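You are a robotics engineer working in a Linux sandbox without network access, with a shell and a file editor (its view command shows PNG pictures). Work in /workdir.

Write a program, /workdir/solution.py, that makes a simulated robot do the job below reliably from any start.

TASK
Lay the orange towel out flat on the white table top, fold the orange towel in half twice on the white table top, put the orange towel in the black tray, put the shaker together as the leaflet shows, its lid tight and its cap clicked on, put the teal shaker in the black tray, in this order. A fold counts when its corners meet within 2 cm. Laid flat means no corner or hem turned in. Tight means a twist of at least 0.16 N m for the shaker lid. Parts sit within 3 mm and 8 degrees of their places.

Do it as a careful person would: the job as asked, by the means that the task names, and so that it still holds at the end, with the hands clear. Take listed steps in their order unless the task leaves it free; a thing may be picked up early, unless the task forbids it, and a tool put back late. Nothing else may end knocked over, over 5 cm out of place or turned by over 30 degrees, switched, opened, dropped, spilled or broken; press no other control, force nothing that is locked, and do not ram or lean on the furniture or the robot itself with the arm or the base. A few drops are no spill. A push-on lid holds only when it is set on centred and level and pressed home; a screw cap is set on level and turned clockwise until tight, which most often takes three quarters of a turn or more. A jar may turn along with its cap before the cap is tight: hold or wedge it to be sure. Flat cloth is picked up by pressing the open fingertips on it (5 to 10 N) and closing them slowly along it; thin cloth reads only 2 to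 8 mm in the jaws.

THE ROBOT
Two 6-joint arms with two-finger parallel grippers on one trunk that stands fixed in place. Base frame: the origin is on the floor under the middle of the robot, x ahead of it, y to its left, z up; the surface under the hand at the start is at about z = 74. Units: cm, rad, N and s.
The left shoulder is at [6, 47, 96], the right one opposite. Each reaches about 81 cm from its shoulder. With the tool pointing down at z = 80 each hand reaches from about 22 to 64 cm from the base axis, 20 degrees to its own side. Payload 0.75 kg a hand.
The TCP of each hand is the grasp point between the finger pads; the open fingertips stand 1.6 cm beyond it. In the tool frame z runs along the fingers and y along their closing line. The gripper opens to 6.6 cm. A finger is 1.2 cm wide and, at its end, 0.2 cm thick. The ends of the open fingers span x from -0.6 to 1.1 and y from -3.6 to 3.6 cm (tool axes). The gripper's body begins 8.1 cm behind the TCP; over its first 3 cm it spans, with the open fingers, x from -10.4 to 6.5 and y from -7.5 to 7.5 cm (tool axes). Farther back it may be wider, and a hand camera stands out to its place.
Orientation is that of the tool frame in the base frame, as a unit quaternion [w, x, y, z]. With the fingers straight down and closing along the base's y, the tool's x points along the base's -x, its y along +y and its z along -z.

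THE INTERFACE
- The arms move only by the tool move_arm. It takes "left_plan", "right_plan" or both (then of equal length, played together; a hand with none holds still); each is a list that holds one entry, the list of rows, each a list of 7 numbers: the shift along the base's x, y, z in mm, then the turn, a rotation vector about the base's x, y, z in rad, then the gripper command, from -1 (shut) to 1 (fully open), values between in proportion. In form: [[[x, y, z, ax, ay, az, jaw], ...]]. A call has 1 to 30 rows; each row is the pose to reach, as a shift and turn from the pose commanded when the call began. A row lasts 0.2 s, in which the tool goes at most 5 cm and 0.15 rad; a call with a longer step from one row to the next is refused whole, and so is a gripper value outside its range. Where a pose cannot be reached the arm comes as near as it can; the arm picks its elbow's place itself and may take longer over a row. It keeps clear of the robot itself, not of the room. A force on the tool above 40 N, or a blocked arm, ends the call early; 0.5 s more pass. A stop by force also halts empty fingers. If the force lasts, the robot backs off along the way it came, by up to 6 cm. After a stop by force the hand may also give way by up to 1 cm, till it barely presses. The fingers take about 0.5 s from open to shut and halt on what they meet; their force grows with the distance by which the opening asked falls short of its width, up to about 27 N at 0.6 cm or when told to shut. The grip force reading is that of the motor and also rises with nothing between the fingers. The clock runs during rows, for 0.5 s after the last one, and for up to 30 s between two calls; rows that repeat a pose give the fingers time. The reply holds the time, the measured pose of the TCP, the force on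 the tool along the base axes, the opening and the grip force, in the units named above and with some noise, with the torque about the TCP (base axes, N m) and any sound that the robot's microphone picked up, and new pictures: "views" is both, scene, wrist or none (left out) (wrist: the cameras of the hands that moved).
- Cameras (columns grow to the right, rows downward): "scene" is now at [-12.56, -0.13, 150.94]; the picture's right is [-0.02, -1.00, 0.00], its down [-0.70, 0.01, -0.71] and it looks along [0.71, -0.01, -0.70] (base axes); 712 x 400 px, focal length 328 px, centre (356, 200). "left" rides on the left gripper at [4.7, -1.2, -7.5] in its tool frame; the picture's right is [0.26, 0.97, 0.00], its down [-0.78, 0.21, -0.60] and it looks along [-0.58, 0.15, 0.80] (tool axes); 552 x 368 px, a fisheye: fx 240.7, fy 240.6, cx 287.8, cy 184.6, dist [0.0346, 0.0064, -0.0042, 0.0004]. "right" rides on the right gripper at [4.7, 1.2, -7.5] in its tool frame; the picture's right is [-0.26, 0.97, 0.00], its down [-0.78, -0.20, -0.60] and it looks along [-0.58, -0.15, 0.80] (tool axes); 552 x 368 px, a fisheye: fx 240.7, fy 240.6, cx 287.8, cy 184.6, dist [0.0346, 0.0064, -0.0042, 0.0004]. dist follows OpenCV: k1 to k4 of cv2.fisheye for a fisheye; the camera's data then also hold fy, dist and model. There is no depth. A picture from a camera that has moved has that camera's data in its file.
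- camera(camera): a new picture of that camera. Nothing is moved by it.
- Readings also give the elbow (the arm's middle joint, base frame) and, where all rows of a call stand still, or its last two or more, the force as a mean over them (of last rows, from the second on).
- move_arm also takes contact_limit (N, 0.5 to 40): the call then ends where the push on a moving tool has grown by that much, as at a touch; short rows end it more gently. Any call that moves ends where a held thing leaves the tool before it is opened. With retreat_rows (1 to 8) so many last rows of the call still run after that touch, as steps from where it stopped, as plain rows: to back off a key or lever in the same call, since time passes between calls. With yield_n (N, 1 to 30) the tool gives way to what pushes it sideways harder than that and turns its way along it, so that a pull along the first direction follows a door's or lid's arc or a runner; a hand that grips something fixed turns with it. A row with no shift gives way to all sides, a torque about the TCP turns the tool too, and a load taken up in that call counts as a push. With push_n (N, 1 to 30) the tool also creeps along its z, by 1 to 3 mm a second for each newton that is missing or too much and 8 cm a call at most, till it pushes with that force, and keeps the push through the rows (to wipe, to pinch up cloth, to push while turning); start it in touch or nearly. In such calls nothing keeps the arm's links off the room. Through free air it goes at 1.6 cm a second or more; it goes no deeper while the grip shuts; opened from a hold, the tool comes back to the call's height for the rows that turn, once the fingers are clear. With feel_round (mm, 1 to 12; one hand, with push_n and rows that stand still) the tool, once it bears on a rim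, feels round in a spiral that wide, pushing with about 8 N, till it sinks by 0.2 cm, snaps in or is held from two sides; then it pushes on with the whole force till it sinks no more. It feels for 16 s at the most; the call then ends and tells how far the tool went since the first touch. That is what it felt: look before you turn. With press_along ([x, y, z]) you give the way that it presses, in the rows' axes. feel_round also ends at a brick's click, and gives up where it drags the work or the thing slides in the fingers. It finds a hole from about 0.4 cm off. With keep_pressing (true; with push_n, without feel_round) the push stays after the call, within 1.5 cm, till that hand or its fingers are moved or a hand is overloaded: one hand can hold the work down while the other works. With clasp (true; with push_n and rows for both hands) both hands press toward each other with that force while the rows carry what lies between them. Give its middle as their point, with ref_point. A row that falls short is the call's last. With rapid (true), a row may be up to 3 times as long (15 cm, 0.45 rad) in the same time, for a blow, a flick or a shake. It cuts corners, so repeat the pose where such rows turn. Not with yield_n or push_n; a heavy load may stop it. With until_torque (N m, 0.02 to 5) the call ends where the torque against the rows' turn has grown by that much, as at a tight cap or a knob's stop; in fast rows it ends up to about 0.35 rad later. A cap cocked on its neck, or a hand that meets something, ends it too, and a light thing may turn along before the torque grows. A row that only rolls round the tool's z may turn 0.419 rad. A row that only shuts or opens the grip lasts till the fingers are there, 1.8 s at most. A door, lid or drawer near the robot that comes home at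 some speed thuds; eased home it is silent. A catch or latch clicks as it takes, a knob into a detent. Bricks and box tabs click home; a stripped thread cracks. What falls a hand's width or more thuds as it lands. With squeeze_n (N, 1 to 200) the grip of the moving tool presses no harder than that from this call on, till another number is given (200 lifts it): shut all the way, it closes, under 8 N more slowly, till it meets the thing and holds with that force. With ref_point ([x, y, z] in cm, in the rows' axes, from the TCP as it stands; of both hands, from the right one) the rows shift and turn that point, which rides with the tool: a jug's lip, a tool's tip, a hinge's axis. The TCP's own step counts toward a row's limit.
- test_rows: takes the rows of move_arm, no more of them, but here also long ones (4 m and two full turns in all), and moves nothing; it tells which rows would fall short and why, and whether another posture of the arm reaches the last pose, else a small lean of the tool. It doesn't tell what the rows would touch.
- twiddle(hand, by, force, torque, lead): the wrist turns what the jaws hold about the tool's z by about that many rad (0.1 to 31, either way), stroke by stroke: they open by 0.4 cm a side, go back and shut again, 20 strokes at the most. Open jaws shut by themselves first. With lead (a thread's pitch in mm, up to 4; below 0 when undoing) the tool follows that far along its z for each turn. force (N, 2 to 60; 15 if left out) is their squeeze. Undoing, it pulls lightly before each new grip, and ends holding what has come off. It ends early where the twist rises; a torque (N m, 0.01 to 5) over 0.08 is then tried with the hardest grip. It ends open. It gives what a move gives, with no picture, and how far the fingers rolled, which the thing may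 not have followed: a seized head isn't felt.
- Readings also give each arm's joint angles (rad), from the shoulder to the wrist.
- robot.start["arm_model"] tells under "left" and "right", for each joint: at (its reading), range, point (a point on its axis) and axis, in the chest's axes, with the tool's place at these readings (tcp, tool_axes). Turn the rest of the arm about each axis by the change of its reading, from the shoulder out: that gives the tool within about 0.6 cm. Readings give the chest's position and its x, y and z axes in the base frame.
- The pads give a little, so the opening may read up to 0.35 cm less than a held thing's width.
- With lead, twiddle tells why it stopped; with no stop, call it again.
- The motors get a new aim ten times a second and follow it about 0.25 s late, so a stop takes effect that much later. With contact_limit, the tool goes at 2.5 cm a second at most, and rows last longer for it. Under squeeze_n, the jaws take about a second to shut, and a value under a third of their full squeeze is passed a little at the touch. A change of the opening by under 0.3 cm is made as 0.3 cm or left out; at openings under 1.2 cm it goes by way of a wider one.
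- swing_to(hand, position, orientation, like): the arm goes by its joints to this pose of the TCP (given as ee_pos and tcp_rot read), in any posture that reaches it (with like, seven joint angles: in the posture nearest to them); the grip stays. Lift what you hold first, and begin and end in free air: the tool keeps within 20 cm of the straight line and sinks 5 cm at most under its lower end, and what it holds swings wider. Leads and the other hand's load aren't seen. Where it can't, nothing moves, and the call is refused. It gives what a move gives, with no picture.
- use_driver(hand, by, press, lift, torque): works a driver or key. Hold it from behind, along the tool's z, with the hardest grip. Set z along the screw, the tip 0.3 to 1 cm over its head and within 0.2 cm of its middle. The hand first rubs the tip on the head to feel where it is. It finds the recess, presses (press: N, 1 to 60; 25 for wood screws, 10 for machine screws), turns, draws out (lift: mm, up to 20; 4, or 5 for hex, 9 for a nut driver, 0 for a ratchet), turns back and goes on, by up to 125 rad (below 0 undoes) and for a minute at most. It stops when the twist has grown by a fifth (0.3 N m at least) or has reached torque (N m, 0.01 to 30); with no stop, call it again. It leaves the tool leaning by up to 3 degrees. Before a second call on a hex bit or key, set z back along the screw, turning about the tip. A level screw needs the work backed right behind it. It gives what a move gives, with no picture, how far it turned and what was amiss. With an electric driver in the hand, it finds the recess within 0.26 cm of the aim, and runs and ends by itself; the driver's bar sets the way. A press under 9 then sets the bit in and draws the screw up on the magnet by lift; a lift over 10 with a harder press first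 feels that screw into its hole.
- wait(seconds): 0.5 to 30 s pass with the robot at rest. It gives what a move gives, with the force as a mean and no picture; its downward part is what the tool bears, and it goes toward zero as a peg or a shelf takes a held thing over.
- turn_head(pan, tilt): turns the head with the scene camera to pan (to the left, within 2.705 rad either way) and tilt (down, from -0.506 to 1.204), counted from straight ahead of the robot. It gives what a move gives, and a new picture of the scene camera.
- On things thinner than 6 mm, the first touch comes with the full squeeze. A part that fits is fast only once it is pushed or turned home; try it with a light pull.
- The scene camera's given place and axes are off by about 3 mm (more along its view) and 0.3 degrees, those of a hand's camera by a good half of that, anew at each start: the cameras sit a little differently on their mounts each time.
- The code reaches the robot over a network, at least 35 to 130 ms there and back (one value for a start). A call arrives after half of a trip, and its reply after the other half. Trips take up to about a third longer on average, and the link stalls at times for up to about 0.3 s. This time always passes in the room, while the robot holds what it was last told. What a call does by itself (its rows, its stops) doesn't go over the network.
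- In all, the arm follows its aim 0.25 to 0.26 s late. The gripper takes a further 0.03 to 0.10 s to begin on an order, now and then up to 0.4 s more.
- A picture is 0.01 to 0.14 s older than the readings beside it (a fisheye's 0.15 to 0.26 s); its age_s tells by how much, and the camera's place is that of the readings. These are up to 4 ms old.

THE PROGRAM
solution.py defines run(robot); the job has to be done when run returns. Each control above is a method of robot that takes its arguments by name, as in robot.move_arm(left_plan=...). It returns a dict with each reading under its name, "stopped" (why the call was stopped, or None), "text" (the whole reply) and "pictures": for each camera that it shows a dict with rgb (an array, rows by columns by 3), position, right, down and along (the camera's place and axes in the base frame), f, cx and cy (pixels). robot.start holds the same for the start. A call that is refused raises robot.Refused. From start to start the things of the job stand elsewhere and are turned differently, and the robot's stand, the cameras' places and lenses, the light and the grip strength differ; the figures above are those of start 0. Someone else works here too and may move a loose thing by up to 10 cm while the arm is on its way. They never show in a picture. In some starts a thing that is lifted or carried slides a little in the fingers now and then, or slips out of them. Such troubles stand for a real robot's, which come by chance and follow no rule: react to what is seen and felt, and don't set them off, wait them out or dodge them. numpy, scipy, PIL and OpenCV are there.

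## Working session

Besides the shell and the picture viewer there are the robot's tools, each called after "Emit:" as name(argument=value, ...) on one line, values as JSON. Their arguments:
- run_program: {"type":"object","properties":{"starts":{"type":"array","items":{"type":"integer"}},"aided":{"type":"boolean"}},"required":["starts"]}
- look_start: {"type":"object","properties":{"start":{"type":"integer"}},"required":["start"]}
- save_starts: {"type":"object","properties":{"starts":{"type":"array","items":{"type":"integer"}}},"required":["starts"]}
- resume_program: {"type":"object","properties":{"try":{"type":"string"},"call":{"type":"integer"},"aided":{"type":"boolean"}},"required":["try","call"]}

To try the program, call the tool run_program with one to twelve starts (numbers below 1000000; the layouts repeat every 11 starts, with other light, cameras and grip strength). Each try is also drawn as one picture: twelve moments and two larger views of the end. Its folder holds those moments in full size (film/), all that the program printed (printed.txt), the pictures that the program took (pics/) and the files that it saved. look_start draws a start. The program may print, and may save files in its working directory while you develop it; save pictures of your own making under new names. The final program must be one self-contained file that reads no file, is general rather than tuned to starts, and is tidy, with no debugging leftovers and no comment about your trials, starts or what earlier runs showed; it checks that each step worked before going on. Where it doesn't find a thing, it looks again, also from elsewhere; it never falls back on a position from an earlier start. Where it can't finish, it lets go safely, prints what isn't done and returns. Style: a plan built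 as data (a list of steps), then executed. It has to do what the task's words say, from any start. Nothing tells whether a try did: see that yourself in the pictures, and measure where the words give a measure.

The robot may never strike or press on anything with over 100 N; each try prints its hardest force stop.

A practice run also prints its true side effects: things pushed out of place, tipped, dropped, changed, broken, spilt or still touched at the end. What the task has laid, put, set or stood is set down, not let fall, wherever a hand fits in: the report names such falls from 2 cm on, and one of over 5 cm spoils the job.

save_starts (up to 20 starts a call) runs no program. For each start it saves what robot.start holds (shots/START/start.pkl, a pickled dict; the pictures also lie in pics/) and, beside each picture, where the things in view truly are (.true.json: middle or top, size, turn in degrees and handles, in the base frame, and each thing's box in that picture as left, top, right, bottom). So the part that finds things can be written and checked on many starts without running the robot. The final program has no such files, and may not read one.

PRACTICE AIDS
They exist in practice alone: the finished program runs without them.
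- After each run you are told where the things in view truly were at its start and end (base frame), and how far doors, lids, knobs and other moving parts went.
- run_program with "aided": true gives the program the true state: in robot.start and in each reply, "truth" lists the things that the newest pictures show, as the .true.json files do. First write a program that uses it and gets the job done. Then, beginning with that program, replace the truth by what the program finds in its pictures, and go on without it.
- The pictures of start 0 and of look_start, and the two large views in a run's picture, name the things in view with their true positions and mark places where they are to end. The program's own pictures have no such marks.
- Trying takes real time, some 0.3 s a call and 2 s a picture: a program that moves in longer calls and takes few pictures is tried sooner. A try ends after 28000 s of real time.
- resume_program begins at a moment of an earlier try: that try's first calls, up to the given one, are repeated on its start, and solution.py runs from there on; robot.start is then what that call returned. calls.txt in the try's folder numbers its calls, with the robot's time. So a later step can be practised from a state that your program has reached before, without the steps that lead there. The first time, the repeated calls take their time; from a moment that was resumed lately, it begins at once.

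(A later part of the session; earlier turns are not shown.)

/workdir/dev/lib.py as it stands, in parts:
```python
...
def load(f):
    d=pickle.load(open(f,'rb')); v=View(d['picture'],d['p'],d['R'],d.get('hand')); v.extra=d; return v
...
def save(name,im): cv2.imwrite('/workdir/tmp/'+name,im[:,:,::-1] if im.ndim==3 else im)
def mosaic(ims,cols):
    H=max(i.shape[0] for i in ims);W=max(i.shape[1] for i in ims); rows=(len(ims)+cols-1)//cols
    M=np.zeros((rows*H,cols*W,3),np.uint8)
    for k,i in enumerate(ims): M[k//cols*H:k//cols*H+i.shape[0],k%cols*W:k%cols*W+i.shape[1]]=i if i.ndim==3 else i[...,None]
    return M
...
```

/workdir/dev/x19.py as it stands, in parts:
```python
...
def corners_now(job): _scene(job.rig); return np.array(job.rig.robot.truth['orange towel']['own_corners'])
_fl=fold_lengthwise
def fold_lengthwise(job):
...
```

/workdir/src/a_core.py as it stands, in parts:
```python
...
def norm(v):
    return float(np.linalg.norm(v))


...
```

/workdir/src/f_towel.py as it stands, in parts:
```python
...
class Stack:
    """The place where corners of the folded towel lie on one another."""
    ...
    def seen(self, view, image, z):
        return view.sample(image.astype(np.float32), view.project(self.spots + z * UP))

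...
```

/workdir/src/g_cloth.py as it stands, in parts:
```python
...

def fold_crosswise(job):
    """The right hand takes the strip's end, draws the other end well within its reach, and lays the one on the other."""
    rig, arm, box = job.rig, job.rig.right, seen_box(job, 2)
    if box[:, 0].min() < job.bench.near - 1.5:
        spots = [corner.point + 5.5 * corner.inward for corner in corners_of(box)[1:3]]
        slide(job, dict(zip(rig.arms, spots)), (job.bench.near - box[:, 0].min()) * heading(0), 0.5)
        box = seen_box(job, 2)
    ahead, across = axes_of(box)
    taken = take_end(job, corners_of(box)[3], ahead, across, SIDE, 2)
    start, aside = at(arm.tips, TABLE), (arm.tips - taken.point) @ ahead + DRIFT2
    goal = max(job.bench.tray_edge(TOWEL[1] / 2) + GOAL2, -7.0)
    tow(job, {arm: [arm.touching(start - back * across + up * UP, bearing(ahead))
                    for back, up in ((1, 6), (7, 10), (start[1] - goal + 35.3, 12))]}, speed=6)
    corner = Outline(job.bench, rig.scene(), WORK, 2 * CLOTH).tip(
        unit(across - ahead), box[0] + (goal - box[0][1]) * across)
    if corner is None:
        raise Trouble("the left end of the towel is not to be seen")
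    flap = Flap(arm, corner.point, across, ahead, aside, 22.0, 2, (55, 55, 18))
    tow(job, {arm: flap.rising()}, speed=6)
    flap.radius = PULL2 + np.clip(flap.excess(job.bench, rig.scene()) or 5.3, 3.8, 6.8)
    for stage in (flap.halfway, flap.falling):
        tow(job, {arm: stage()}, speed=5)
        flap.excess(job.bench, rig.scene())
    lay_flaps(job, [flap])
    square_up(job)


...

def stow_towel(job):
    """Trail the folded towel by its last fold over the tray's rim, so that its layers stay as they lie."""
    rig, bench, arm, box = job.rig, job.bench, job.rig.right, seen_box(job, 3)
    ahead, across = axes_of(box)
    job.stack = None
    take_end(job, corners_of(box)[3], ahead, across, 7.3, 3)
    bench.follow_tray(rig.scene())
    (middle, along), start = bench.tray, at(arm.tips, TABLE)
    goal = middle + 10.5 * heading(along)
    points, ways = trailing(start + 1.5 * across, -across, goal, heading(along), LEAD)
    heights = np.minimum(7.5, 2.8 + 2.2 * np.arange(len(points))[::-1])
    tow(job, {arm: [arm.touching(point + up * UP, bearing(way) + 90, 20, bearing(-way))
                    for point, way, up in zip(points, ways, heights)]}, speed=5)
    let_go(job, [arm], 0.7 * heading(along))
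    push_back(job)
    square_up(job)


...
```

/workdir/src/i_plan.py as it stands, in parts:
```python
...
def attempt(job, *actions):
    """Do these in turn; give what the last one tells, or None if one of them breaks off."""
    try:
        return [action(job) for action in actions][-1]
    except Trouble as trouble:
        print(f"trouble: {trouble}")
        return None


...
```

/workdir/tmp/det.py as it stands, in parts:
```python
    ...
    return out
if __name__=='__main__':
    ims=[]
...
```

Emit:
run_program(starts=[34,35,36,37,38,39,40,41,42,43,44,45], aided=true)

```text
start 34: the program ran to its end; ended at 1970 s after 1132 calls; force stops 12, the hardest at 48 N; side effects: none; picture: runs/056_start34/film.png
truly, at the start (base frame, cm): orange towel middle [62.4, 12.2, 76.4], its own corners [[65.6, 22.9, 74.3], [59.7, 7.6, 74.3], [52.9, -2.4, 74.3], [67.5, 23.6, 78.5]], 29% lying open; white table top top [59.5, -9.0, 74.0], turned -90.0 degrees; black tray top [50.9, -41.2, 74.4], turned -83.0 degrees; teal shaker middle [37.6, 13.9, 81.5], turned -70.0 degrees; whisk ball middle [44.9, 15.8, 75.8], turned -97.0 degrees; yellow strainer middle [29.0, 27.5, 75.1], turned -95.0 degrees; carry ring middle [44.7, 30.0, 74.4], turned 34.0 degrees; shaker lid middle [55.2, 30.7, 76.3], turned 71.0 degrees; spout cap middle [53.3, 20.9, 74.8], turned 96.0 degrees
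truly, at the end (base frame, cm): orange towel middle [49.7, -32.0, 75.6], its own corners [[25.5, -24.9, 74.5], [61.8, -47.1, 76.1], [57.6, -47.4, 74.8], [50.4, -8.5, 74.4]], 64% lying open; white table top top [59.5, -9.0, 74.0], turned -90.0 degrees; black tray top [51.2, -41.1, 74.4], turned -83.0 degrees; teal shaker middle [64.4, -35.6, 81.9], turned -97.0 degrees; carry ring middle [64.3, -36.8, 87.6], turned -95.0 degrees; shaker lid middle [64.4, -35.6, 90.4], turned 169.0 degrees; spout cap middle [64.4, -35.6, 92.3], turned -10.0 degrees; orange seal cup middle [41.5, 57.3, 74.6], turned -90.0 degrees; orange seal cup middle [41.5, 51.8, 74.6], turned -90.0 degrees; blue tap lever middle [42.7, 44.7, 74.8], turned -90.0 degrees; folded blue t-shirt middle [44.5, -72.7, 79.2], turned -90.0 degrees; folded blue t-shirt middle [44.5, -73.2, 77.1], turned -89.0 degrees; folded blue t-shirt middle [44.5, -72.7, 75.0], turned -91.0 degrees; screw bonnet middle [52.5, 57.8, 74.8], turned 90.0 degrees; screw bonnet middle [52.5, 50.8, 74.8], turned 90.0 degrees; white tap lever middle [51.7, 44.7, 74.8], turned -90.0 degrees

start 35: the program ran to its end; ended at 1338 s after 710 calls; force stops 4, the hardest at 41 N; side effects: none; picture: runs/056_start35/film.png
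truly, at the start (base frame, cm): orange towel middle [62.3, 12.7, 76.6], its own corners [[65.9, 21.6, 74.3], [59.9, 7.1, 74.3], [56.5, -2.1, 74.3], [67.8, 22.6, 75.3]], 23% lying open; white table top top [59.5, -9.0, 74.0], turned -90.0 degrees; black tray top [56.2, -45.7, 74.4], turned -88.0 degrees; teal shaker middle [47.0, 10.4, 81.5], turned -54.0 degrees; whisk ball middle [38.8, 8.2, 75.8], turned -98.0 degrees; yellow strainer middle [35.0, 29.1, 75.1], turned -82.0 degrees; carry ring middle [47.4, 30.8, 74.4], turned 14.0 degrees; shaker lid middle [60.6, 28.3, 76.3], turned 106.0 degrees; spout cap middle [44.4, 18.6, 74.8], turned 104.0 degrees; orange seal cup middle [41.5, 57.3, 74.6], turned -90.0 degrees; coil spring middle [46.5, 57.2, 74.7], turned -90.0 degrees; orange seal cup middle [41.5, 51.8, 74.6], turned -90.0 degrees; screw bonnet middle [52.5, 57.8, 74.8], turned 90.0 degrees; coil spring middle [46.5, 51.7, 74.7], turned -90.0 degrees; screw bonnet middle [52.5, 50.8, 74.8], turned 90.0 degrees; blue tap lever middle [42.7, 44.7, 74.8], turned -90.0 degrees
truly, at the end (base frame, cm): orange towel middle [54.3, -46.1, 75.6], its own corners [[42.4, -50.4, 74.7], [43.6, -51.8, 77.5], [42.2, -51.3, 75.9], [42.2, -51.1, 75.4]], 27% lying open; white table top top [59.5, -9.0, 74.0], turned -90.0 degrees; black tray top [56.2, -45.7, 74.4], turned -88.0 degrees; teal shaker middle [55.9, 34.7, 81.5], turned -56.0 degrees; whisk ball middle [29.7, 35.8, 75.8], turned -94.0 degrees; yellow strainer middle [35.0, 29.1, 75.1], turned -82.0 degrees; carry ring middle [47.4, 30.8, 74.4], turned 14.0 degrees; shaker lid middle [60.6, 28.3, 76.3], turned 106.0 degrees; spout cap middle [27.4, 26.8, 74.8], turned 128.0 degrees; orange seal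 cup middle [41.5, 57.3, 74.6], turned -90.0 degrees; orange seal cup middle [41.5, 51.8, 74.6], turned -90.0 degrees; blue tap lever middle [42.7, 44.7, 74.8], turned -90.0 degrees; folded blue t-shirt middle [44.5, -72.7, 79.2], turned -90.0 degrees; folded blue t-shirt middle [44.5, -73.2, 77.1], turned -89.0 degrees; folded blue t-shirt middle [44.5, -72.7, 75.0], turned -91.0 degrees; screw bonnet middle [52.5, 57.8, 74.8], turned 90.0 degrees

start 36: the program ran to its end; ended at 1359 s after 773 calls; force stops 1, the hardest at 40 N; side effects: none; picture: runs/056_start36/film.png
truly, at the start (base frame, cm): orange towel middle [62.2, 12.5, 76.7], its own corners [[65.8, 21.8, 74.3], [59.8, 7.1, 74.3], [56.1, -2.1, 74.3], [67.3, 22.3, 74.4]], 22% lying open; white table top top [59.5, -9.0, 74.0], turned -90.0 degrees; black tray top [50.7, -39.1, 74.4], turned -77.0 degrees; teal shaker middle [51.6, 17.8, 81.5], turned -91.0 degrees; whisk ball middle [35.8, 14.2, 75.8], turned -89.0 degrees; yellow strainer middle [30.7, 30.5, 75.1], turned -76.0 degrees; carry ring middle [43.5, 31.6, 74.4], turned 0.0 degrees; shaker lid middle [60.8, 25.7, 76.3], turned 56.0 degrees; spout cap middle [48.4, 24.9, 74.8], turned 82.0 degrees; blue tap lever middle [42.7, 44.7, 74.8], turned -90.0 degrees
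truly, at the end (base frame, cm): orange towel middle [43.2, -4.4, 74.8], its own corners [[61.1, -24.3, 75.7], [45.7, -1.1, 74.3], [36.0, 22.0, 75.4], [32.9, -20.9, 75.1]], 50% lying open; white table top top [59.5, -9.0, 74.0], turned -90.0 degrees; black tray top [51.1, -39.4, 74.4], turned -78.0 degrees; teal shaker middle [62.2, 34.5, 81.5], turned -9.0 degrees; whisk ball middle [34.3, 35.9, 75.8], turned -33.0 degrees; yellow strainer middle [30.7, 30.5, 75.1], turned -76.0 degrees; carry ring middle [43.5, 31.6, 74.4], turned 0.0 degrees; shaker lid middle [53.9, 34.7, 76.3], turned 63.0 degrees; spout cap middle [27.6, 36.2, 74.8], turned 114.0 degrees; orange seal cup middle [41.5, 57.3, 74.6], turned -90.0 degrees; orange seal cup middle [41.5, 51.8, 74.6], turned -90.0 degrees; blue tap lever middle [42.7, 44.7, 74.8], turned -90.0 degrees; folded blue t-shirt middle [44.5, -72.7, 79.2], turned -90.0 degrees; folded blue t-shirt middle [44.5, -73.2, 77.1], turned -89.0 degrees; folded blue t-shirt middle [44.5, -72.7, 75.0], turned -91.0 degrees; screw bonnet middle [52.5, 57.8, 74.8], turned 90.0 degrees

start 37: the program ran to its end; ended at 2073 s after 1196 calls; force stops 5, the hardest at 51 N; side effects: none; picture: runs/056_start37/film.png
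truly, at the start (base frame, cm): orange towel middle [62.3, 12.7, 76.5], its own corners [[65.9, 21.6, 74.3], [59.9, 7.2, 74.3], [56.4, -2.1, 74.3], [67.5, 23.1, 74.3]], 23% lying open; white table top top [59.5, -9.0, 74.0], turned -90.0 degrees; black tray top [50.0, -40.0, 74.4], turned -104.0 degrees; teal shaker middle [51.1, 17.7, 81.5], turned -92.0 degrees; whisk ball middle [33.5, 19.8, 75.8], turned -63.0 degrees; yellow strainer middle [31.3, 27.2, 75.1], turned -84.0 degrees; carry ring middle [44.0, 32.9, 74.4], turned 14.0 degrees; shaker lid middle [56.1, 28.1, 76.3], turned 105.0 degrees; spout cap middle [41.4, 14.7, 74.8], turned 89.0 degrees; black tray middle [50.0, -40.0, 75.4], turned -104.0 degrees; blue tap lever middle [42.7, 44.8, 74.8], turned -90.0 degrees
truly, at the end (base frame, cm): orange towel middle [47.3, -29.7, 75.4], its own corners [[56.4, -45.5, 74.7], [47.1, -5.4, 74.3], [23.6, -23.6, 74.4], [58.7, -49.5, 74.7]], 69% lying open; white table top top [59.5, -9.0, 74.0], turned -90.0 degrees; black tray top [50.1, -39.8, 74.4], turned -104.0 degrees; teal shaker middle [64.9, -37.2, 81.9], turned -110.0 degrees; carry ring middle [64.6, -38.4, 87.6], turned -103.0 degrees; shaker lid middle [64.9, -37.2, 90.4], turned -155.0 degrees; spout cap middle [64.9, -37.2, 92.3], turned -148.0 degrees; orange seal cup middle [41.5, 57.3, 74.6], turned -90.0 degrees; orange seal cup middle [41.5, 51.8, 74.6], turned -90.0 degrees; blue tap lever middle [42.7, 44.8, 74.8], turned -90.0 degrees; folded blue t-shirt middle [44.5, -72.7, 79.2], turned -90.0 degrees; folded blue t-shirt middle [44.6, -73.2, 77.1], turned -89.0 degrees; folded blue t-shirt middle [44.5, -72.6, 75.0], turned -91.0 degrees; screw bonnet middle [52.5, 57.8, 74.8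], turned 90.0 degrees; screw bonnet middle [52.5, 50.8, 74.8], turned 90.0 degrees; white tap lever middle [51.7, 44.8, 74.8], turned -90.0 degrees

start 38: the program ran to its end; ended at 2016 s after 1092 calls; force stops 3, the hardest at 50 N; side effects: none; picture: runs/056_start38/film.png
truly, at the start (base frame, cm): orange towel middle [62.4, 12.7, 76.5], its own corners [[65.9, 21.6, 74.3], [59.9, 7.1, 74.3], [56.5, -2.1, 74.3], [67.2, 23.3, 74.3]], 24% lying open; white table top top [59.5, -9.0, 74.0], turned -90.0 degrees; black tray top [53.4, -43.9, 74.4], turned -83.0 degrees; teal shaker middle [46.9, 9.5, 81.5], turned -69.0 degrees; whisk ball middle [31.6, 16.2, 75.8], turned -83.0 degrees; yellow strainer middle [30.2, 26.7, 75.1], turned -68.0 degrees; carry ring middle [50.7, 18.9, 74.4], turned -14.0 degrees; shaker lid middle [55.1, 28.3, 76.3], turned 77.0 degrees; spout cap middle [41.3, 24.6, 74.8], turned 93.0 degrees
truly, at the end (base frame, cm): orange towel middle [51.5, -44.2, 75.6], its own corners [[42.5, -52.3, 76.9], [40.3, -51.1, 74.7], [40.0, -51.3, 75.3], [41.9, -51.4, 76.1]], 27% lying open; white table top top [59.5, -9.0, 74.0], turned -90.0 degrees; black tray top [53.5, -43.9, 74.4], turned -83.0 degrees; teal shaker middle [66.9, -45.9, 81.9], turned -81.0 degrees; carry ring middle [67.0, -47.0, 87.6], turned -80.0 degrees; shaker lid middle [66.9, -45.9, 90.4], turned 162.0 degrees; spout cap middle [66.9, -45.9, 92.3], turned -65.0 degrees; orange seal cup middle [41.5, 57.3, 74.6], turned -90.0 degrees; orange seal cup middle [41.5, 51.8, 74.6], turned -90.0 degrees; blue tap lever middle [42.7, 44.7, 74.8], turned -90.0 degrees; folded blue t-shirt middle [44.5, -72.7, 79.2], turned -90.0 degrees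; folded blue t-shirt middle [44.5, -73.2, 77.1], turned -89.0 degrees; folded blue t-shirt middle [44.5, -72.7, 75.0], turned -91.0 degrees; screw bonnet middle [52.5, 57.8, 74.8], turned 90.0 degrees; screw bonnet middle [52.5, 50.8, 74.8], turned 90.0 degrees; white tap lever middle [51.7, 44.7, 74.8], turned -90.0 degrees

start 39: the program ran to its end; ended at 1231 s after 652 calls; force stops 3, the hardest at 43 N; side effects: none; picture: runs/056_start39/film.png
truly, at the start (base frame, cm): orange towel middle [62.5, 12.7, 76.5], its own corners [[65.9, 21.7, 74.3], [59.9, 7.2, 74.3], [56.5, -2.1, 74.3], [67.2, 23.6, 74.3]], 24% lying open; white table top top [59.5, -9.0, 74.0], turned -90.0 degrees; black tray top [59.6, -39.9, 74.4], turned -86.0 degrees; teal shaker middle [50.9, 14.9, 81.5], turned -67.0 degrees; whisk ball middle [34.8, 9.5, 75.8], turned -126.0 degrees; yellow strainer middle [40.7, 34.3, 75.1], turned -69.0 degrees; carry ring middle [51.5, 25.1, 74.4], turned -1.0 degrees; shaker lid middle [63.4, 32.0, 76.3], turned 53.0 degrees; spout cap middle [42.3, 23.1, 74.8], turned 68.0 degrees; orange seal cup middle [41.5, 57.3, 74.6], turned -90.0 degrees; orange seal cup middle [41.5, 51.8, 74.6], turned -90.0 degrees; screw bonnet middle [52.5, 57.8, 74.8], turned 90.0 degrees; tap body middle [51.7, 90.8, 77.2], turned -90.0 degrees; valve stem middle [43.0, 96.8, 78.1], turned -90.0 degrees; screw bonnet middle [52.5, 50.8, 74.8], turned 90.0 degrees; blue tap lever middle [42.7, 44.8, 74.8], turned -90.0 degrees
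truly, at the end (base frame, cm): orange towel middle [35.5, 0.1, 75.1], its own corners [[37.2, 9.0, 74.3], [53.0, -17.0, 77.2], [25.7, -20.0, 75.5], [39.9, 19.3, 74.5]], 49% lying open; white table top top [59.5, -9.0, 74.0], turned -90.0 degrees; black tray top [59.6, -39.9, 74.4], turned -86.0 degrees; teal shaker middle [55.5, 34.5, 81.5], turned -61.0 degrees; whisk ball middle [30.9, 28.4, 75.8], turned -126.0 degrees; yellow strainer middle [40.7, 34.3, 75.1], turned -69.0 degrees; carry ring middle [51.5, 25.1, 74.4], turned -1.0 degrees; shaker lid middle [63.4, 32.0, 76.3], turned 53.0 degrees; spout cap middle [30.8, 36.2, 74.8], turned 73.0 degrees; orange seal cup middle [41.5, 57.3, 74.6], turned -90.0 degrees; orange seal cup middle [41.5, 51.8, 74.6], turned -90.0 degrees; folded blue t-shirt middle [44.5, -72.7, 79.2], turned -90.0 degrees; blue tap lever middle [42.7, 44.8, 74.8], turned -90.0 degrees; folded blue t-shirt middle [44.6, -73.2, 77.1], turned -89.0 degrees; folded blue t-shirt middle [44.5, -72.6, 75.0], turned -91.0 degrees; screw bonnet middle [52.5, 57.8, 74.8], turned 90.0 degrees

start 40: the program ran to its end; ended at 1395 s after 713 calls; force stops 3, the hardest at 52 N; side effects: none; picture: runs/056_start40/film.png
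truly, at the start (base frame, cm): orange towel middle [62.5, 12.7, 76.5], its own corners [[65.9, 21.6, 74.3], [59.9, 7.1, 74.3], [56.5, -2.1, 74.3], [67.2, 23.5, 74.3]], 24% lying open; white table top top [59.5, -9.0, 74.0], turned -90.0 degrees; black tray top [46.1, -43.7, 74.4], turned -97.0 degrees; teal shaker middle [37.5, 13.1, 81.5], turned -81.0 degrees; whisk ball middle [29.5, 18.0, 75.8], turned -103.0 degrees; yellow strainer middle [36.9, 27.5, 75.1], turned -66.0 degrees; carry ring middle [50.6, 32.4, 74.4], turned -37.0 degrees; shaker lid middle [65.0, 31.1, 76.3], turned 123.0 degrees; spout cap middle [53.6, 18.7, 74.8], turned 100.0 degrees; blue tap lever middle [42.7, 44.7, 74.8], turned -90.0 degrees
truly, at the end (base frame, cm): orange towel middle [44.1, -44.6, 75.7], its own corners [[32.4, -48.5, 74.7], [32.5, -49.1, 76.4], [31.4, -48.6, 75.9], [31.5, -47.8, 75.3]], 27% lying open; white table top top [59.5, -9.0, 74.0], turned -90.0 degrees; black tray top [46.1, -43.9, 74.4], turned -96.0 degrees; teal shaker middle [59.0, 34.7, 81.5], turned -76.0 degrees; whisk ball middle [28.3, 28.7, 75.8], turned -105.0 degrees; yellow strainer middle [36.9, 27.5, 75.1], turned -66.0 degrees; carry ring middle [50.6, 32.4, 74.4], turned -37.0 degrees; shaker lid middle [65.0, 31.1, 76.3], turned 123.0 degrees; spout cap middle [31.2, 35.2, 74.8], turned 105.0 degrees; orange seal cup middle [41.5, 57.3, 74.6], turned -90.0 degrees; orange seal cup middle [41.5, 51.8, 74.6], turned -90.0 degrees; blue tap lever middle [42.7, 44.7, 74.8], turned -90.0 degrees; folded blue t-shirt middle [44.5, -72.7, 79.2], turned -90.0 degrees; folded blue t-shirt middle [44.5, -73.2, 77.1], turned -89.0 degrees; black tray middle [46.1, -43.9, 75.4], turned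 -96.0 degrees; screw bonnet middle [52.5, 57.8, 74.8], turned 90.0 degrees

start 41: the program ran to its end; ended at 1711 s after 909 calls; force stops 12, the hardest at 40 N; side effects: none; picture: runs/056_start41/film.png
truly, at the start (base frame, cm): orange towel middle [62.3, 12.7, 76.5], its own corners [[65.9, 21.6, 74.3], [59.9, 7.1, 74.3], [56.4, -2.1, 74.3], [67.7, 22.7, 74.3]], 23% lying open; white table top top [59.5, -9.0, 74.0], turned -90.0 degrees; black tray top [46.0, -38.6, 74.4], turned -83.0 degrees; teal shaker middle [50.2, 12.2, 81.5], turned -94.0 degrees; whisk ball middle [33.1, 11.9, 75.8], turned -61.0 degrees; yellow strainer middle [34.8, 28.4, 75.1], turned -75.0 degrees; carry ring middle [45.8, 30.5, 74.4], turned -28.0 degrees; shaker lid middle [57.3, 29.5, 76.3], turned 76.0 degrees; spout cap middle [46.1, 18.9, 74.8], turned 68.0 degrees
truly, at the end (base frame, cm): orange towel middle [39.1, 4.8, 74.7], its own corners [[58.0, 23.8, 74.6], [29.3, 1.0, 74.7], [30.8, -22.0, 74.8], [28.6, 22.1, 74.6]], 55% lying open; white table top top [59.5, -9.0, 74.0], turned -90.0 degrees; black tray top [46.0, -38.6, 74.4], turned -83.0 degrees; teal shaker middle [36.3, 9.1, 82.5], turned -111.0 degrees; whisk ball middle [36.3, 33.6, 75.8], turned -65.0 degrees; yellow strainer middle [34.8, 28.4, 75.1], turned -75.0 degrees; carry ring middle [45.8, 30.5, 74.4], turned -28.0 degrees; shaker lid middle [57.3, 29.5, 76.3], turned 76.0 degrees; spout cap middle [27.7, 30.1, 74.8], turned 140.0 degrees; orange seal cup middle [41.5, 57.3, 74.6], turned -90.0 degrees; orange seal cup middle [41.5, 51.8, 74.6], turned -90.0 degrees; blue tap lever middle [42.7, 44.7, 74.8], turned -90.0 degrees; folded blue t-shirt middle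 [44.5, -72.7, 79.2], turned -90.0 degrees; folded blue t-shirt middle [44.5, -73.2, 77.1], turned -89.0 degrees; folded blue t-shirt middle [44.5, -72.7, 75.0], turned -91.0 degrees; black tray middle [46.0, -38.6, 75.4], turned -83.0 degrees

start 42: the program ran to its end; ended at 1316 s after 679 calls; force stops 8, the hardest at 50 N; side effects: none; picture: runs/056_start42/film.png
truly, at the start (base frame, cm): orange towel middle [62.2, 12.7, 76.7], its own corners [[65.9, 21.6, 74.3], [59.9, 7.1, 74.3], [56.4, -2.1, 74.3], [68.5, 22.0, 78.6]], 22% lying open; white table top top [59.5, -9.0, 74.0], turned -90.0 degrees; black tray top [47.0, -41.1, 74.4], turned -92.0 degrees; teal shaker middle [50.3, 18.1, 81.5], turned -95.0 degrees; whisk ball middle [38.1, 11.6, 75.8], turned -92.0 degrees; yellow strainer middle [30.5, 17.2, 75.1], turned -126.0 degrees; carry ring middle [45.1, 33.6, 74.4], turned 1.0 degrees; shaker lid middle [59.2, 30.8, 76.3], turned 54.0 degrees; spout cap middle [39.6, 22.5, 74.8], turned 93.0 degrees; black tray middle [47.0, -41.1, 75.4], turned -92.0 degrees; blue tap lever middle [42.7, 44.7, 74.8], turned -90.0 degrees
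truly, at the end (base frame, cm): orange towel middle [39.2, -5.9, 74.6], its own corners [[31.5, 16.9, 75.5], [34.8, -21.5, 74.3], [51.4, -28.6, 74.3], [53.9, 15.0, 74.3]], 79% lying open; white table top top [59.5, -9.0, 74.0], turned -90.0 degrees; black tray top [47.0, -41.1, 74.4], turned -92.0 degrees; teal shaker middle [53.0, 34.6, 81.5], turned -90.0 degrees; whisk ball middle [30.4, 25.4, 75.8], turned -82.0 degrees; yellow strainer middle [30.4, 33.5, 75.1], turned -119.0 degrees; carry ring middle [44.8, 34.1, 74.4], turned -4.0 degrees; shaker lid middle [59.2, 30.8, 76.3], turned 54.0 degrees; spout cap middle [33.6, 24.8, 74.8], turned -3.0 degrees; orange seal cup middle [41.5, 57.3, 74.6], turned -90.0 degrees; orange seal cup middle [41.5, 51.8, 74.6], turned -90.0 degrees; folded blue t-shirt middle [44.5, -72.7, 79.2], turned -90.0 degrees; blue tap lever middle [42.7, 44.7, 74.8], turned -90.0 degrees; folded blue t-shirt middle [44.5, -73.2, 77.1], turned -89.0 degrees; folded blue t-shirt middle [44.5, -72.7, 75.0], turned -91.0 degrees; black tray middle [47.0, -41.1, 75.4], turned -92.0 degrees

start 43: the program ran to its end; ended at 1255 s after 657 calls; force stops 0; side effects: none; picture: runs/056_start43/film.png
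truly, at the start (base frame, cm): orange towel middle [62.5, 12.7, 76.5], its own corners [[65.9, 21.6, 74.3], [59.9, 7.1, 74.3], [56.5, -2.1, 74.3], [67.2, 23.5, 74.3]], 24% lying open; white table top top [59.5, -9.0, 74.0], turned -90.0 degrees; black tray top [49.9, -41.2, 74.4], turned -97.0 degrees; teal shaker middle [44.3, 12.9, 81.5], turned -69.0 degrees; whisk ball middle [36.9, 22.1, 75.8], turned -103.0 degrees; yellow strainer middle [44.3, 30.7, 75.1], turned -95.0 degrees; carry ring middle [53.5, 25.0, 74.4], turned -10.0 degrees; shaker lid middle [65.9, 32.3, 76.3], turned 58.0 degrees; spout cap middle [32.7, 11.9, 74.8], turned 91.0 degrees; blue tap lever middle [42.7, 44.7, 74.8], turned -90.0 degrees; black tray middle [49.9, -41.2, 75.4], turned -97.0 degrees
truly, at the end (base frame, cm): orange towel middle [44.5, -2.2, 74.4], its own corners [[32.2, 21.0, 75.3], [28.9, -22.6, 74.3], [58.0, -24.9, 74.3], [54.4, 17.5, 74.3]], 89% lying open; white table top top [59.5, -9.0, 74.0], turned -90.0 degrees; black tray top [50.0, -41.2, 74.4], turned -97.0 degrees; teal shaker middle [58.1, 33.3, 81.5], turned -74.0 degrees; whisk ball middle [51.4, 35.5, 75.8], turned -108.0 degrees; yellow strainer middle [44.3, 30.7, 75.1], turned -95.0 degrees; carry ring middle [33.0, 31.9, 74.4], turned -16.0 degrees; shaker lid middle [65.9, 32.3, 76.3], turned 58.0 degrees; spout cap middle [39.5, 25.0, 74.8], turned -173.0 degrees; orange seal cup middle [41.5, 57.3, 74.6], turned -90.0 degrees; orange seal cup middle [41.5, 51.8, 74.6], turned -90.0 degrees; blue tap lever middle [42.7, 44.7, 74.8], turned -90.0 degrees; folded blue t-shirt middle [44.5, -72.7, 79.2], turned -90.0 degrees; folded blue t-shirt middle [44.5, -73.2, 77.1], turned -89.0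 degrees; screw bonnet middle [52.5, 57.8, 74.8], turned 90.0 degrees; screw bonnet middle [52.5, 50.8, 74.8], turned 90.0 degrees

start 44: the program ran to its end; ended at 1225 s after 650 calls; force stops 0; side effects: none; picture: runs/056_start44/film.png
truly, at the start (base frame, cm): orange towel middle [62.5, 12.7, 76.5], its own corners [[65.9, 21.6, 74.3], [59.9, 7.1, 74.3], [56.5, -2.1, 74.3], [67.2, 23.5, 74.3]], 24% lying open; white table top top [59.5, -9.0, 74.0], turned -90.0 degrees; black tray top [52.1, -42.5, 74.4], turned -99.0 degrees; teal shaker middle [49.6, 15.8, 81.5], turned -106.0 degrees; whisk ball middle [41.0, 9.6, 75.8], turned -88.0 degrees; yellow strainer middle [34.0, 34.8, 75.1], turned -79.0 degrees; carry ring middle [44.3, 30.1, 74.4], turned 16.0 degrees; shaker lid middle [54.9, 27.5, 76.3], turned 87.0 degrees; spout cap middle [35.7, 11.7, 74.8], turned 89.0 degrees; orange seal cup middle [41.5, 57.3, 74.6], turned -90.0 degrees; orange seal cup middle [41.5, 51.8, 74.6], turned -90.0 degrees; black tray middle [52.1, -42.5, 75.4], turned -99.0 degrees; screw bonnet middle [52.5, 57.8, 74.8], turned 90.0 degrees; coil spring middle [46.5, 51.7, 74.7], turned -90.0 degrees; tap body middle [51.8, 90.8, 77.2], turned -90.0 degrees; valve stem middle [43.0, 96.7, 78.1], turned -90.0 degrees
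truly, at the end (base frame, cm): orange towel middle [41.2, -1.1, 74.6], its own corners [[58.0, -20.0, 74.3], [45.3, 22.8, 74.6], [34.7, 19.3, 74.6], [39.8, -24.0, 75.5]], 70% lying open; white table top top [59.5, -9.0, 74.0], turned -90.0 degrees; black tray top [55.1, -41.5, 74.4], turned -101.0 degrees; teal shaker middle [59.4, 34.4, 81.5], turned -99.0 degrees; whisk ball middle [30.5, 27.3, 75.8], turned -95.0 degrees; yellow strainer middle [34.0, 34.8, 75.1], turned -79.0 degrees; carry ring middle [44.3, 30.1, 74.4], turned 16.0 degrees; shaker lid middle [54.9, 27.5, 76.3], turned 87.0 degrees; spout cap middle [52.0, 36.2, 74.8], turned 35.0 degrees; orange seal cup middle [41.5, 57.3, 74.6], turned -90.0 degrees; orange seal cup middle [41.5, 51.8, 74.6], turned -90.0 degrees; folded blue t-shirt middle [44.5, -72.7, 79.2], turned -90.0 degrees; blue tap lever middle [42.7, 44.7, 74.8], turned -90.0 degrees; folded blue t-shirt middle [44.5, -73.2, 77.1], turned -89.0 degrees; folded blue t-shirt middle [44.5, -72.7, 75.0], turned -91.0 degrees; screw bonnet middle [52.5, 57.8, 74.8], turned 90.0 degrees

start 45: the program ran to its end; ended at 1443 s after 742 calls; force stops 2, the hardest at 40 N; side effects: none; picture: runs/056_start45/film.png
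truly, at the start (base frame, cm): orange towel middle [62.4, 12.2, 76.4], its own corners [[65.6, 22.9, 74.3], [59.7, 7.6, 74.3], [52.9, -2.4, 74.3], [67.5, 23.6, 78.5]], 29% lying open; white table top top [59.5, -9.0, 74.0], turned -90.0 degrees; black tray top [50.9, -41.2, 74.4], turned -83.0 degrees; teal shaker middle [37.6, 13.9, 81.5], turned -70.0 degrees; whisk ball middle [44.9, 15.8, 75.8], turned -97.0 degrees; yellow strainer middle [29.0, 27.5, 75.1], turned -95.0 degrees; carry ring middle [44.7, 30.0, 74.4], turned 34.0 degrees; shaker lid middle [55.2, 30.7, 76.3], turned 71.0 degrees; spout cap middle [53.3, 20.9, 74.8], turned 96.0 degrees; black tray middle [50.9, -41.2, 75.4], turned -83.0 degrees; blue tap lever middle [42.7, 44.7, 74.8], turned -90.0 degrees
truly, at the end (base frame, cm): orange towel middle [50.6, -33.4, 76.2], its own corners [[61.9, -50.1, 76.2], [41.1, -19.9, 76.1], [38.9, -29.6, 74.3], [65.2, -48.5, 74.7]], 36% lying open; white table top top [59.5, -9.0, 74.0], turned -90.0 degrees; black tray top [53.2, -40.1, 74.4], turned -84.0 degrees; teal shaker middle [35.6, 33.4, 81.5], turned -64.0 degrees; whisk ball middle [50.4, 35.7, 75.8], turned -148.0 degrees; yellow strainer middle [29.0, 27.5, 75.1], turned -95.0 degrees; carry ring middle [44.7, 30.0, 74.4], turned 34.0 degrees; shaker lid middle [55.2, 30.7, 76.3], turned 71.0 degrees; spout cap middle [30.8, 35.5, 74.8], turned 71.0 degrees; orange seal cup middle [41.5, 57.3, 74.6], turned -90.0 degrees; orange seal cup middle [41.5, 51.8, 74.6], turned -90.0 degrees; blue tap lever middle [42.7, 44.7, 74.8], turned -90.0 degrees; folded blue t-shirt middle [44.5, -72.7, 79.2], turned -90.0 degrees; folded blue t-shirt middle [44.5, -73.2, 77.1], turned -89.0 degrees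; folded blue t-shirt middle [44.5, -72.7, 75.0], turned -91.0 degrees; screw bonnet middle [52.5, 57.8, 74.8], turned 90.0 degrees
```

```bash
cd /workdir; for k in 34 35 36 37 38 39 40 41 42 43 44 45; do echo "== $k: $(grep -E "^(CHECK|trouble|Traceback)" runs/056_start$k/log.txt | sed -e 's/CHECK //' -e 's/ c[0-9]* / /' -e 's/fold_lengthwise/F1/;s/fold_crosswise/F2/;s/stow_towel/ST/;s/spread/S/;s/True/+/;s/False/-/;s/ gaps.*//;s/ open / o/;s/trouble: /!/;s/the //g' | grep -v calibrate | uniq -c | sed -e 's/^ *1 //' -e 's/^ *//' | cut -c1-42 | tr '\n' ';')"; done
```

```text
== 34: make_room + t226;S - t396 o0.88;S + t458 o1.0;!towel's corners cannot be looked at;S - t508 o0.52;make_room + t508;S - t572 o0.49;S - t752 o0.96;S - t814 o0.98;S + t877 o1.0;!towel's corners cannot be looked at;S - t926 o0.51;make_room + t926;S - t987 o0.99;S - t1064 o1.0;S - t1131 o0.99;S - t1296 o0.96;!not all layers of towel came to hand;F1 - t1320;make_room + t1320;!not all layers of towel came to hand;F1 - t1345;make_room + t1345;!not all layers of towel came to hand;F1 - t1370;make_room + t1370;2 !towel does not lie folded in four;make_room + t1413;2 !towel does not lie folded in four;make_room + t1458;stand_bottle + t1494;ball + t1580;ring + t1650;strainer + t1697;lid + t1751;screw_lid + t1867;cap + t1929;stow_shaker + t1970;
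== 35: make_room + t264;S - t439 o0.88;S - t612 o0.9;S + t677 o1.0;F1 - t750;S - t760 o0.5;make_room + t760;S - t838 o0.58;S - t1008 o0.81;S + t1069 o1.0;F1 + t1154;F2 + t1263;2 !towel does not lie folded in four;make_room + t1335;!a corner of towel cannot be got at;F1 - t1335;make_room + t1335;!a corner of towel cannot be got at;F1 - t1335;make_room + t1335;!a corner of towel cannot be got at;F1 - t1335;make_room + t1335;!a corner of towel cannot be got at;F1 - t1335;make_room + t1335;!a corner of towel cannot be got at;F1 - t1335;make_room + t1335;
== 36: make_room - t248;make_room - t281;make_room - t314;make_room - t345;make_room - t380;make_room - t411;make_room + t442;S - t601 o0.96;S + t663 o0.98;F1 + t734;F2 + t833;2 !towel does not lie folded in four;make_room + t899;S - t1121 o0.75;S - t1286 o0.5;!a corner of towel cannot be got at;F1 - t1322;make_room + t1322;!a corner of towel cannot be got at;F1 - t1332;make_room + t1332;!a corner of towel cannot be got at;F1 - t1341;make_room + t1341;!a corner of towel cannot be got at;F1 - t1350;make_room + t1350;!a corner of towel cannot be got at;!towel does not lie folded in four;
== 37: make_room + t285;S + t461 o0.98;!towel slipped from fingers;S - t512 o0.51;make_room + t512;S - t576 o0.54;S - t744 o0.95;S + t806 o1.0;!towel's corners cannot be looked at;S - t855 o0.52;make_room + t855;S - t922 o0.52;!no opposite corners of towel came to hand;S - t1314 o0.97;!not all layers of towel came to hand;F1 - t1340;make_room + t1340;!not all layers of towel came to hand;F1 - t1370;make_room + t1370;2 !towel does not lie folded in four;make_room + t1411;2 !towel does not lie folded in four;make_room + t1575;stand_bottle + t1648;ball + t1727;ring + t1783;strainer + t1829;lid + t1872;screw_lid + t1977;cap + t2030;stow_shaker + t2072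;
== 38: !ring slipped from fingers;make_room + t263;S - t442 o0.82;S + t506 o1.0;F1 + t581;F2 + t657;2 !towel does not lie folded in four;make_room + t725;S - t1010 o0.91;S - t1073 o0.88;S - t1137 o0.87;S + t1202 o0.99;F1 + t1283;F2 + t1421;2 !towel does not lie folded in four;make_room + t1489;stand_bottle + t1532;ball + t1613;ring + t1686;strainer + t1740;lid + t1791;screw_lid + t1909;cap + t1971;stow_shaker + t2016;
== 39: make_room + t237;S + t422 o0.99;!towel slipped from fingers;S - t469 o0.53;make_room + t469;!hands do not hold a long hem;S - t712 o0.96;S + t775 o1.0;!towel's corners cannot be looked at;S - t825 o0.51;make_room + t825;S - t890 o0.98;S - t1056 o0.54;S - t1227 o0.49;!towel's corners are not to be made out;S - t1227 o0.49;make_room + t1227;!towel's corners are not to be made out;S - t1227 o0.49;make_room + t1227;!towel's corners are not to be made out;S - t1227 o0.49;make_room + t1227;!towel's corners are not to be made out;S - t1227 o0.49;make_room + t1227;!towel's corners are not to be made out;S - t1227 o0.49;make_room + t1227;!towel's corners are not to be made out;S - t1227 o0.49;make_room + t1227;
== 40: make_room + t236;S - t407 o0.95;S + t471 o1.0;F1 + t546;F2 + t620;2 !towel does not lie folded in four;make_room + t686;!no opposite corners of towel came to hand;S - t1150 o1.0;F1 + t1226;F2 + t1327;2 !towel does not lie folded in four;make_room + t1393;!a corner of towel cannot be got at;!towel does not lie folded in four;make_room + t1393;!a corner of towel cannot be got at;!towel does not lie folded in four;make_room + t1393;
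== 41: make_room + t243;S - t428 o0.87;S + t492 o1.0;F1 + t559;F2 + t634;2 !towel does not lie folded in four;make_room + t702;!no opposite corners of towel came to hand;S - t1074 o0.7;S - t1326 o0.55;!a corner of towel was missed;F1 - t1378;make_room + t1378;!a corner of towel was missed;!towel does not lie folded in four;make_room + t1428;!a corner of towel was missed;!towel does not lie folded in four;make_room + t1477;!bottle could not be picked up;stand_bottle + t1632;4 !hand cannot get at ball;
== 42: !bottle slipped from fingers;make_room + t304;S - t485 o0.9;S - t549 o0.92;S - t613 o0.93;S + t678 o1.0;!towel's corners cannot be looked at;S - t728 o0.52;make_room + t728;S - t798 o0.57;S - t1037 o0.51;S - t1283 o0.76;!a corner of towel cannot be got at;F1 - t1311;make_room + t1311;!a corner of towel cannot be got at;F1 - t1311;make_room + t1311;!a corner of towel cannot be got at;F1 - t1311;make_room + t1311;!a corner of towel cannot be got at;F1 - t1311;make_room + t1311;!a corner of towel cannot be got at;F1 - t1311;make_room + t1311;!a corner of towel cannot be got at;F1 - t1311;make_room + t1311;
== 43: make_room + t267;S - t472 o0.8;S + t536 o1.0;F1 + t610;F2 + t708;2 !towel does not lie folded in four;make_room + t782;!towel slipped from fingers;S - t1249 o0.89;!towel's corners are not to be made out;S - t1249 o0.89;make_room + t1249;!towel's corners are not to be made out;S - t1249 o0.89;make_room + t1249;!towel's corners are not to be made out;S - t1249 o0.89;make_room + t1249;!towel's corners are not to be made out;S - t1249 o0.89;make_room + t1249;!towel's corners are not to be made out;S - t1249 o0.89;make_room + t1249;!towel's corners are not to be made out;S - t1249 o0.89;make_room + t1249;!towel's corners are not to be made out;S - t1249 o0.89;make_room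 + t1249;
== 44: make_room + t229;S - t401 o0.91;S + t465 o1.0;F1 + t550;F2 + t683;2 !towel does not lie folded in four;make_room + t749;!hands do not hold a long hem;S - t1220 o0.7;!towel's corners are not to be made out;S - t1220 o0.7;make_room + t1220;!towel's corners are not to be made out;S - t1220 o0.7;make_room + t1220;!towel's corners are not to be made out;S - t1220 o0.7;make_room + t1220;!towel's corners are not to be made out;S - t1220 o0.7;make_room + t1220;!towel's corners are not to be made out;S - t1220 o0.7;make_room + t1220;!towel's corners are not to be made out;S - t1220 o0.7;make_room + t1220;!towel's corners are not to be made out;S - t1220 o0.7;make_room + t1220;
== 45: make_room + t230;S - t399 o0.91;S + t463 o0.99;!towel's corners cannot be looked at;S - t512 o0.51;make_room + t512;S - t582 o0.93;S - t645 o1.0;S - t710 o0.99;S + t877 o0.98;F1 + t950;F2 + t1062;2 !towel does not lie folded in four;make_room + t1128;S - t1353 o0.53;2 !towel does not lie folded in four;make_room + t1395;2 !towel does not lie folded in four;make_room + t1441;!a corner of towel cannot be got at;!towel does not lie folded in four;make_room + t1441;
```

```bash
cd /workdir
for k in 34 35 36 37 38 39 40 41 42 43 44 45; do grep -E "^(STACK|TUG|   box)" runs/056_start$k/log.txt | awk -v k=$k '/box/{b=$0; sub(/.*array\(\[/,"",b); sub(/\]\)\)/,"",b); next} /STACK 4/{print k,$0,"B",b; next} {print k,$0}' | sed -e 's/, / /g' -e 's/STACK //' -e 's/floor 0.0 //' -e 's/ c[0-9]* / /' -e 's/upper /U/' -e 's/others /O/' -e 's/TRUE /T/' -e 's/\[\[/[/g' -e 's/\]\]/]/g' -e 's/\] \[/|/g' -e 's/  */ /g'; done
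```

```text
35 2 l gap 1.28 true 1.14 U[1.1 -0.3] O[0.5 -1.4|0.9 -0.4] T[0.4 -1.6|0.7 -0.5] z [0.3 1.7]
35 2 r gap 2.15 true 2.02 U[0.3 -1.7] O[0.3 -1.7|1.0 0.2|1.1 0.3] T[1.0 0.5|0.3 -1.4] z [0.3 0.8]
35 2 l gap 0.63 true 1.46 U[-0.3 -0.2] O[-0.6 -0.8] T[0.7 -0.6|-0.7 -0.8] z [0.3 1.6]
35 2 r gap 1.38 true 1.36 U[-0.1 -0.9] O[-0.2 -1.0|0.1 0.3] T[-0.0 0.6|-0.3 -0.7] z [0.3 1.0]
35 4 r gap 2.44 true 2.14 U[1.5 -2.0] O[0.1 -0.0] T[1.2 -0.3|-0.0 -0.3|0.3 -0.3|1.1 -2.2] z [0.3 1.1 1.7 3.5] B 14.09 21.79 14.96 22.09
35 TUG short 2.0
35 4 r gap 0.38 true 1.10 U[0.4 0.0] O[0.3 0.4] T[1.2 -0.2|0.2 0.0|0.4 0.0|0.1 -0.1] z [0.3 1.0 1.6 3.0] B 14.31 21.24 15.34 21.14
36 2 l gap 1.81 true 1.61 U[1.0 -0.2] O[-0.2 -1.6|0.7 -0.3] T[-0.6 -1.8|0.3 -0.5] z [0.3 1.9]
36 2 r gap 1.27 true 1.24 U[0.0 -0.3] O[-0.1 -0.7|0.1 0.5] T[-0.7 0.6|-0.9 -0.6] z [0.3 1.1]
36 4 r gap 1.05 true 3.35 U[1.2 -0.9] O[0.7 -1.1|1.3 -0.2] T[0.2 -1.3|0.9 -0.3|0.7 -1.2|1.5 -3.6] z [0.3 0.5 1.9 2.9] B 14.42 22.5 14.6 23.22
38 2 l gap 0.81 true 0.81 U[0.3 0.1] O[-0.0 -0.6|0.1 0.2] T[0.2 -0.8|0.3 0.0] z [0.4 0.8]
38 2 r gap 1.44 true 1.46 U[0.1 -0.7] O[-0.2 -1.0|0.2 0.4] T[0.3 0.6|-0.1 -0.8] z [0.3 0.9]
38 4 r gap 1.11 true 2.51 U[0.7 -0.1] O[0.1 -1.0|0.7 -0.1] T[0.2 -1.7|0.3 -1.0|0.9 -0.1|2.1 -2.3] z [0.3 0.8 1.6 3.7] B 14.88 21.36 14.26 22.68
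38 2 l gap 0.00 true 0.54 U[-0.9 0.1] O[-0.9 0.1] T[-0.5 -0.7|-0.7 -0.2] z [0.3 0.9]
38 2 r gap 1.20 true 1.32 U[-0.1 -1.0] O[-0.2 0.2] T[-0.1 0.4|-0.3 -0.9] z [0.3 1.0]
38 4 r gap 2.72 true 2.61 U[-0.0 -2.8] O[0.2 -0.1|0.3 -0.1] T[0.5 -0.8|0.5 -0.2|0.8 -1.8|0.2 -2.8] z [0.3 0.9 1.7 2.0] B 14.27 21.97 16.31 22.88
38 TUG short 2.7
38 4 r gap 0.51 true 1.51 U[0.4 -0.4] O[0.1 0.1] T[0.5 -0.5|0.4 0.0|0.6 -1.5|0.5 -0.3] z [0.3 0.9 1.5 2.8] B 14.42 21.31 16.31 21.4 
40 2 l gap 0.11 true 0.30 U[0.1 -0.3] O[0.0 -0.4] T[0.7 -0.3|0.5 -0.3] z [0.4 0.9]
40 2 r gap 1.12 true 1.08 U[1.8 0.2] O[0.8 0.7|0.9 0.7] T[0.8 0.7|1.8 0.1] z [0.3 0.9]
40 4 r gap 0.14 true 2.59 U[0.6 -0.4] O[0.7 -0.3] T[0.9 -1.0|0.7 -1.1|0.9 -0.1|1.9 -2.5] z [0.3 0.9 1.7 2.8] B 14.27 21.19 14.54 22.94
40 2 l gap 1.51 true 1.39 U[0.7 -0.4] O[-0.2 -1.6|0.5 -0.3] T[0.2 -1.5|0.8 -0.3] z [0.6 1.9]
40 2 r gap 1.47 true 1.33 U[-0.2 -1.0] O[-0.3 -0.9|0.0 0.4] T[-0.0 0.3|-0.3 -1.0] z [0.5 0.8]
40 4 r gap 0.98 true 1.36 U[1.0 -1.2] O[0.6 -0.3] T[1.2 -1.3|1.7 -0.1|0.9 -0.2|1.3 -1.0] z [0.3 0.9 1.5 2.0] B 14.55 21.93 15.2 22.67
41 2 l gap 0.30 true 0.22 U[1.0 -0.2] O[1.0 0.1] T[1.2 -0.1|1.1 0.1] z [1.0 1.5]
41 2 r gap 1.71 true 1.55 U[0.4 -0.6] O[0.1 -1.3|0.6 0.4] T[0.9 0.5|0.6 -1.0] z [0.3 2.4]
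41 4 r gap 0.27 true 2.55 U[0.6 -0.2] O[0.8 -0.2|0.8 -0.1] T[1.0 -1.2|1.0 -1.1|1.2 -0.2|3.0 -2.0] z [0.3 0.8 1.2 2.7] B 14.54 21.96 15.19 22.55
43 2 l gap 0.98 true 0.85 U[1.2 0.0] O[0.3 -0.4|1.2 -0.0] T[0.2 -0.3|1.0 0.0] z [0.5 0.9]
43 2 r gap 0.85 true 1.12 U[1.0 -0.3] O[1.0 0.5] T[0.7 0.4|0.5 -0.7] z [0.3 1.8]
43 4 r gap 2.71 true 2.33 U[1.8 -2.3] O[0.2 -0.2|1.3 0.4] T[0.1 -0.1|1.0 0.3|1.2 0.5|1.5 -1.8] z [0.4 0.8 1.3 2.8] B 15.18 22.04 14.78 22.42
43 TUG short 2.6
43 4 r gap 1.41 true 1.26 U[0.8 -0.4] O[0.4 -1.3|1.1 -0.1] T[0.1 -1.2|1.0 -0.9|0.7 -0.6|0.5 0.0] z [0.3 0.8 1.3 2.9] B 14.58 21.1 15.53 21.47
44 2 l gap 0.40 true 0.32 U[-0.0 0.3] O[-0.4 0.1] T[-0.4 0.1|-0.1 0.1] z [0.7 1.2]
44 2 r gap 0.98 true 0.98 U[-0.6 -0.3] O[-0.7 -0.3|0.2 0.1] T[0.1 -0.1|-0.8 -0.6] z [0.3 1.0]
44 4 r gap 1.86 true 1.53 U[2.3 -1.5] O[0.8 -0.4|1.6 0.0] T[0.8 -0.1|1.1 -0.2|1.5 0.3|2.0 -1.0] z [0.6 1.2 1.5 2.6] B 15.08 20.95 15.46 22.39
44 TUG short 1.5
44 4 r gap 0.81 true 0.94 U[1.2 -0.1] O[0.6 -0.3|1.3 0.1] T[0.5 -0.0|0.8 -0.1|1.2 0.4|1.4 0.4] z [0.5 1.0 1.4 2.7] B 14.49 21.4 16.13 21.11
45 2 l gap 0.81 true 0.64 U[-0.1 -0.0] O[-0.5 -0.5|-0.0 0.0|0.0 0.1] T[-0.4 -0.4|0.1 0.1] z [0.4 1.1]
45 2 r gap 0.89 true 1.40 U[0.2 -0.4] O[-0.0 0.4] T[0.2 0.5|0.3 -0.9] z [0.3 2.3]
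45 4 r gap 2.70 true 2.66 U[2.2 -2.1] O[0.1 -0.4|0.6 -0.0|1.3 0.2] T[0.2 -0.3|0.8 0.1|1.5 0.3|2.4 -1.9] z [0.4 0.8 1.4 2.9] B 15.35 21.87 13.82 22.59
45 TUG short 2.3
45 4 r gap 1.21 true 1.17 U[0.6 -0.7] O[0.1 -0.3|0.6 0.1|1.2 0.3] T[0.2 -0.2|0.6 0.1|1.2 0.3|0.6 -0.3] z [0.4 0.8 1.4 3.1] B 14.93 21.67 14.13 21.27
```

```bash
cd /workdir; cat > tmp/d3.py <<'EOF'
import sys,re; sys.path.insert(0,'dev')
from lib import *
def cases(pat='05[4-9]*',tag='st4'):
    out=[]
    for f in sorted(glob.glob('runs/%s/v/*_%s_a.pkl'%(pat,tag))):
        d=f[:f.index('/v/')]; n=int(f.split('/')[-1][:3]); views={'a':load(f)}
        for k in (1,2):
            for g in glob.glob(d+'/v/%03d_%s_[bc].pkl'%(n+k,tag)): views[g[-5]]=load(g)
        e=views['a'].extra; out.append((d[-2:]+'_%d'%n,views,Stack(*e['stack']),e['corners']))
    return out
def cell(s,p): return tuple(int(x) for x in np.unravel_index(np.argmin(np.linalg.norm((s.spots-p)[...,:2],axis=-1)),s.spots.shape[:2])[::-1])
if __name__=='__main__':
    ims=[]
    for name,views,s,c in cases('056*'):
        if name[:2] not in ('36','38','40','41') or 'b' not in views: continue
        for k in 'abc':
            if k not in views: ims.append(np.zeros((200,200,3),np.uint8)); continue
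            v=views[k]; im=s.seen(v,v.rgb,s.top-0.1); im=np.clip((im-im.mean((0,1)))*1.6+im.mean((0,1)),0,255).astype(np.uint8)
            cv2.drawMarker(im,cell(s,c[-1]),(255,255,255),0,6); cv2.putText(im,name+k,(3,14),0,0.5,(0,255,0),1); ims.append(im)
    save('a.png',mosaic(ims,6))
EOF
python3 tmp/d3.py; ls -la a.png tmp/a.png 2>/dev/null | head; grep -n "def save" -A2 dev/lib.py
```

```text
-rw-r--r-- 1 agent agent 855471 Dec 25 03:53 tmp/a.png
10:def save(name,im): cv2.imwrite('/workdir/tmp/'+name,im[:,:,::-1] if im.ndim==3 else im)
11-def mosaic(ims,cols):
12-    H=max(i.shape[0] for i in ims);W=max(i.shape[1] for i in ims); rows=(len(ims)+cols-1)//cols
```

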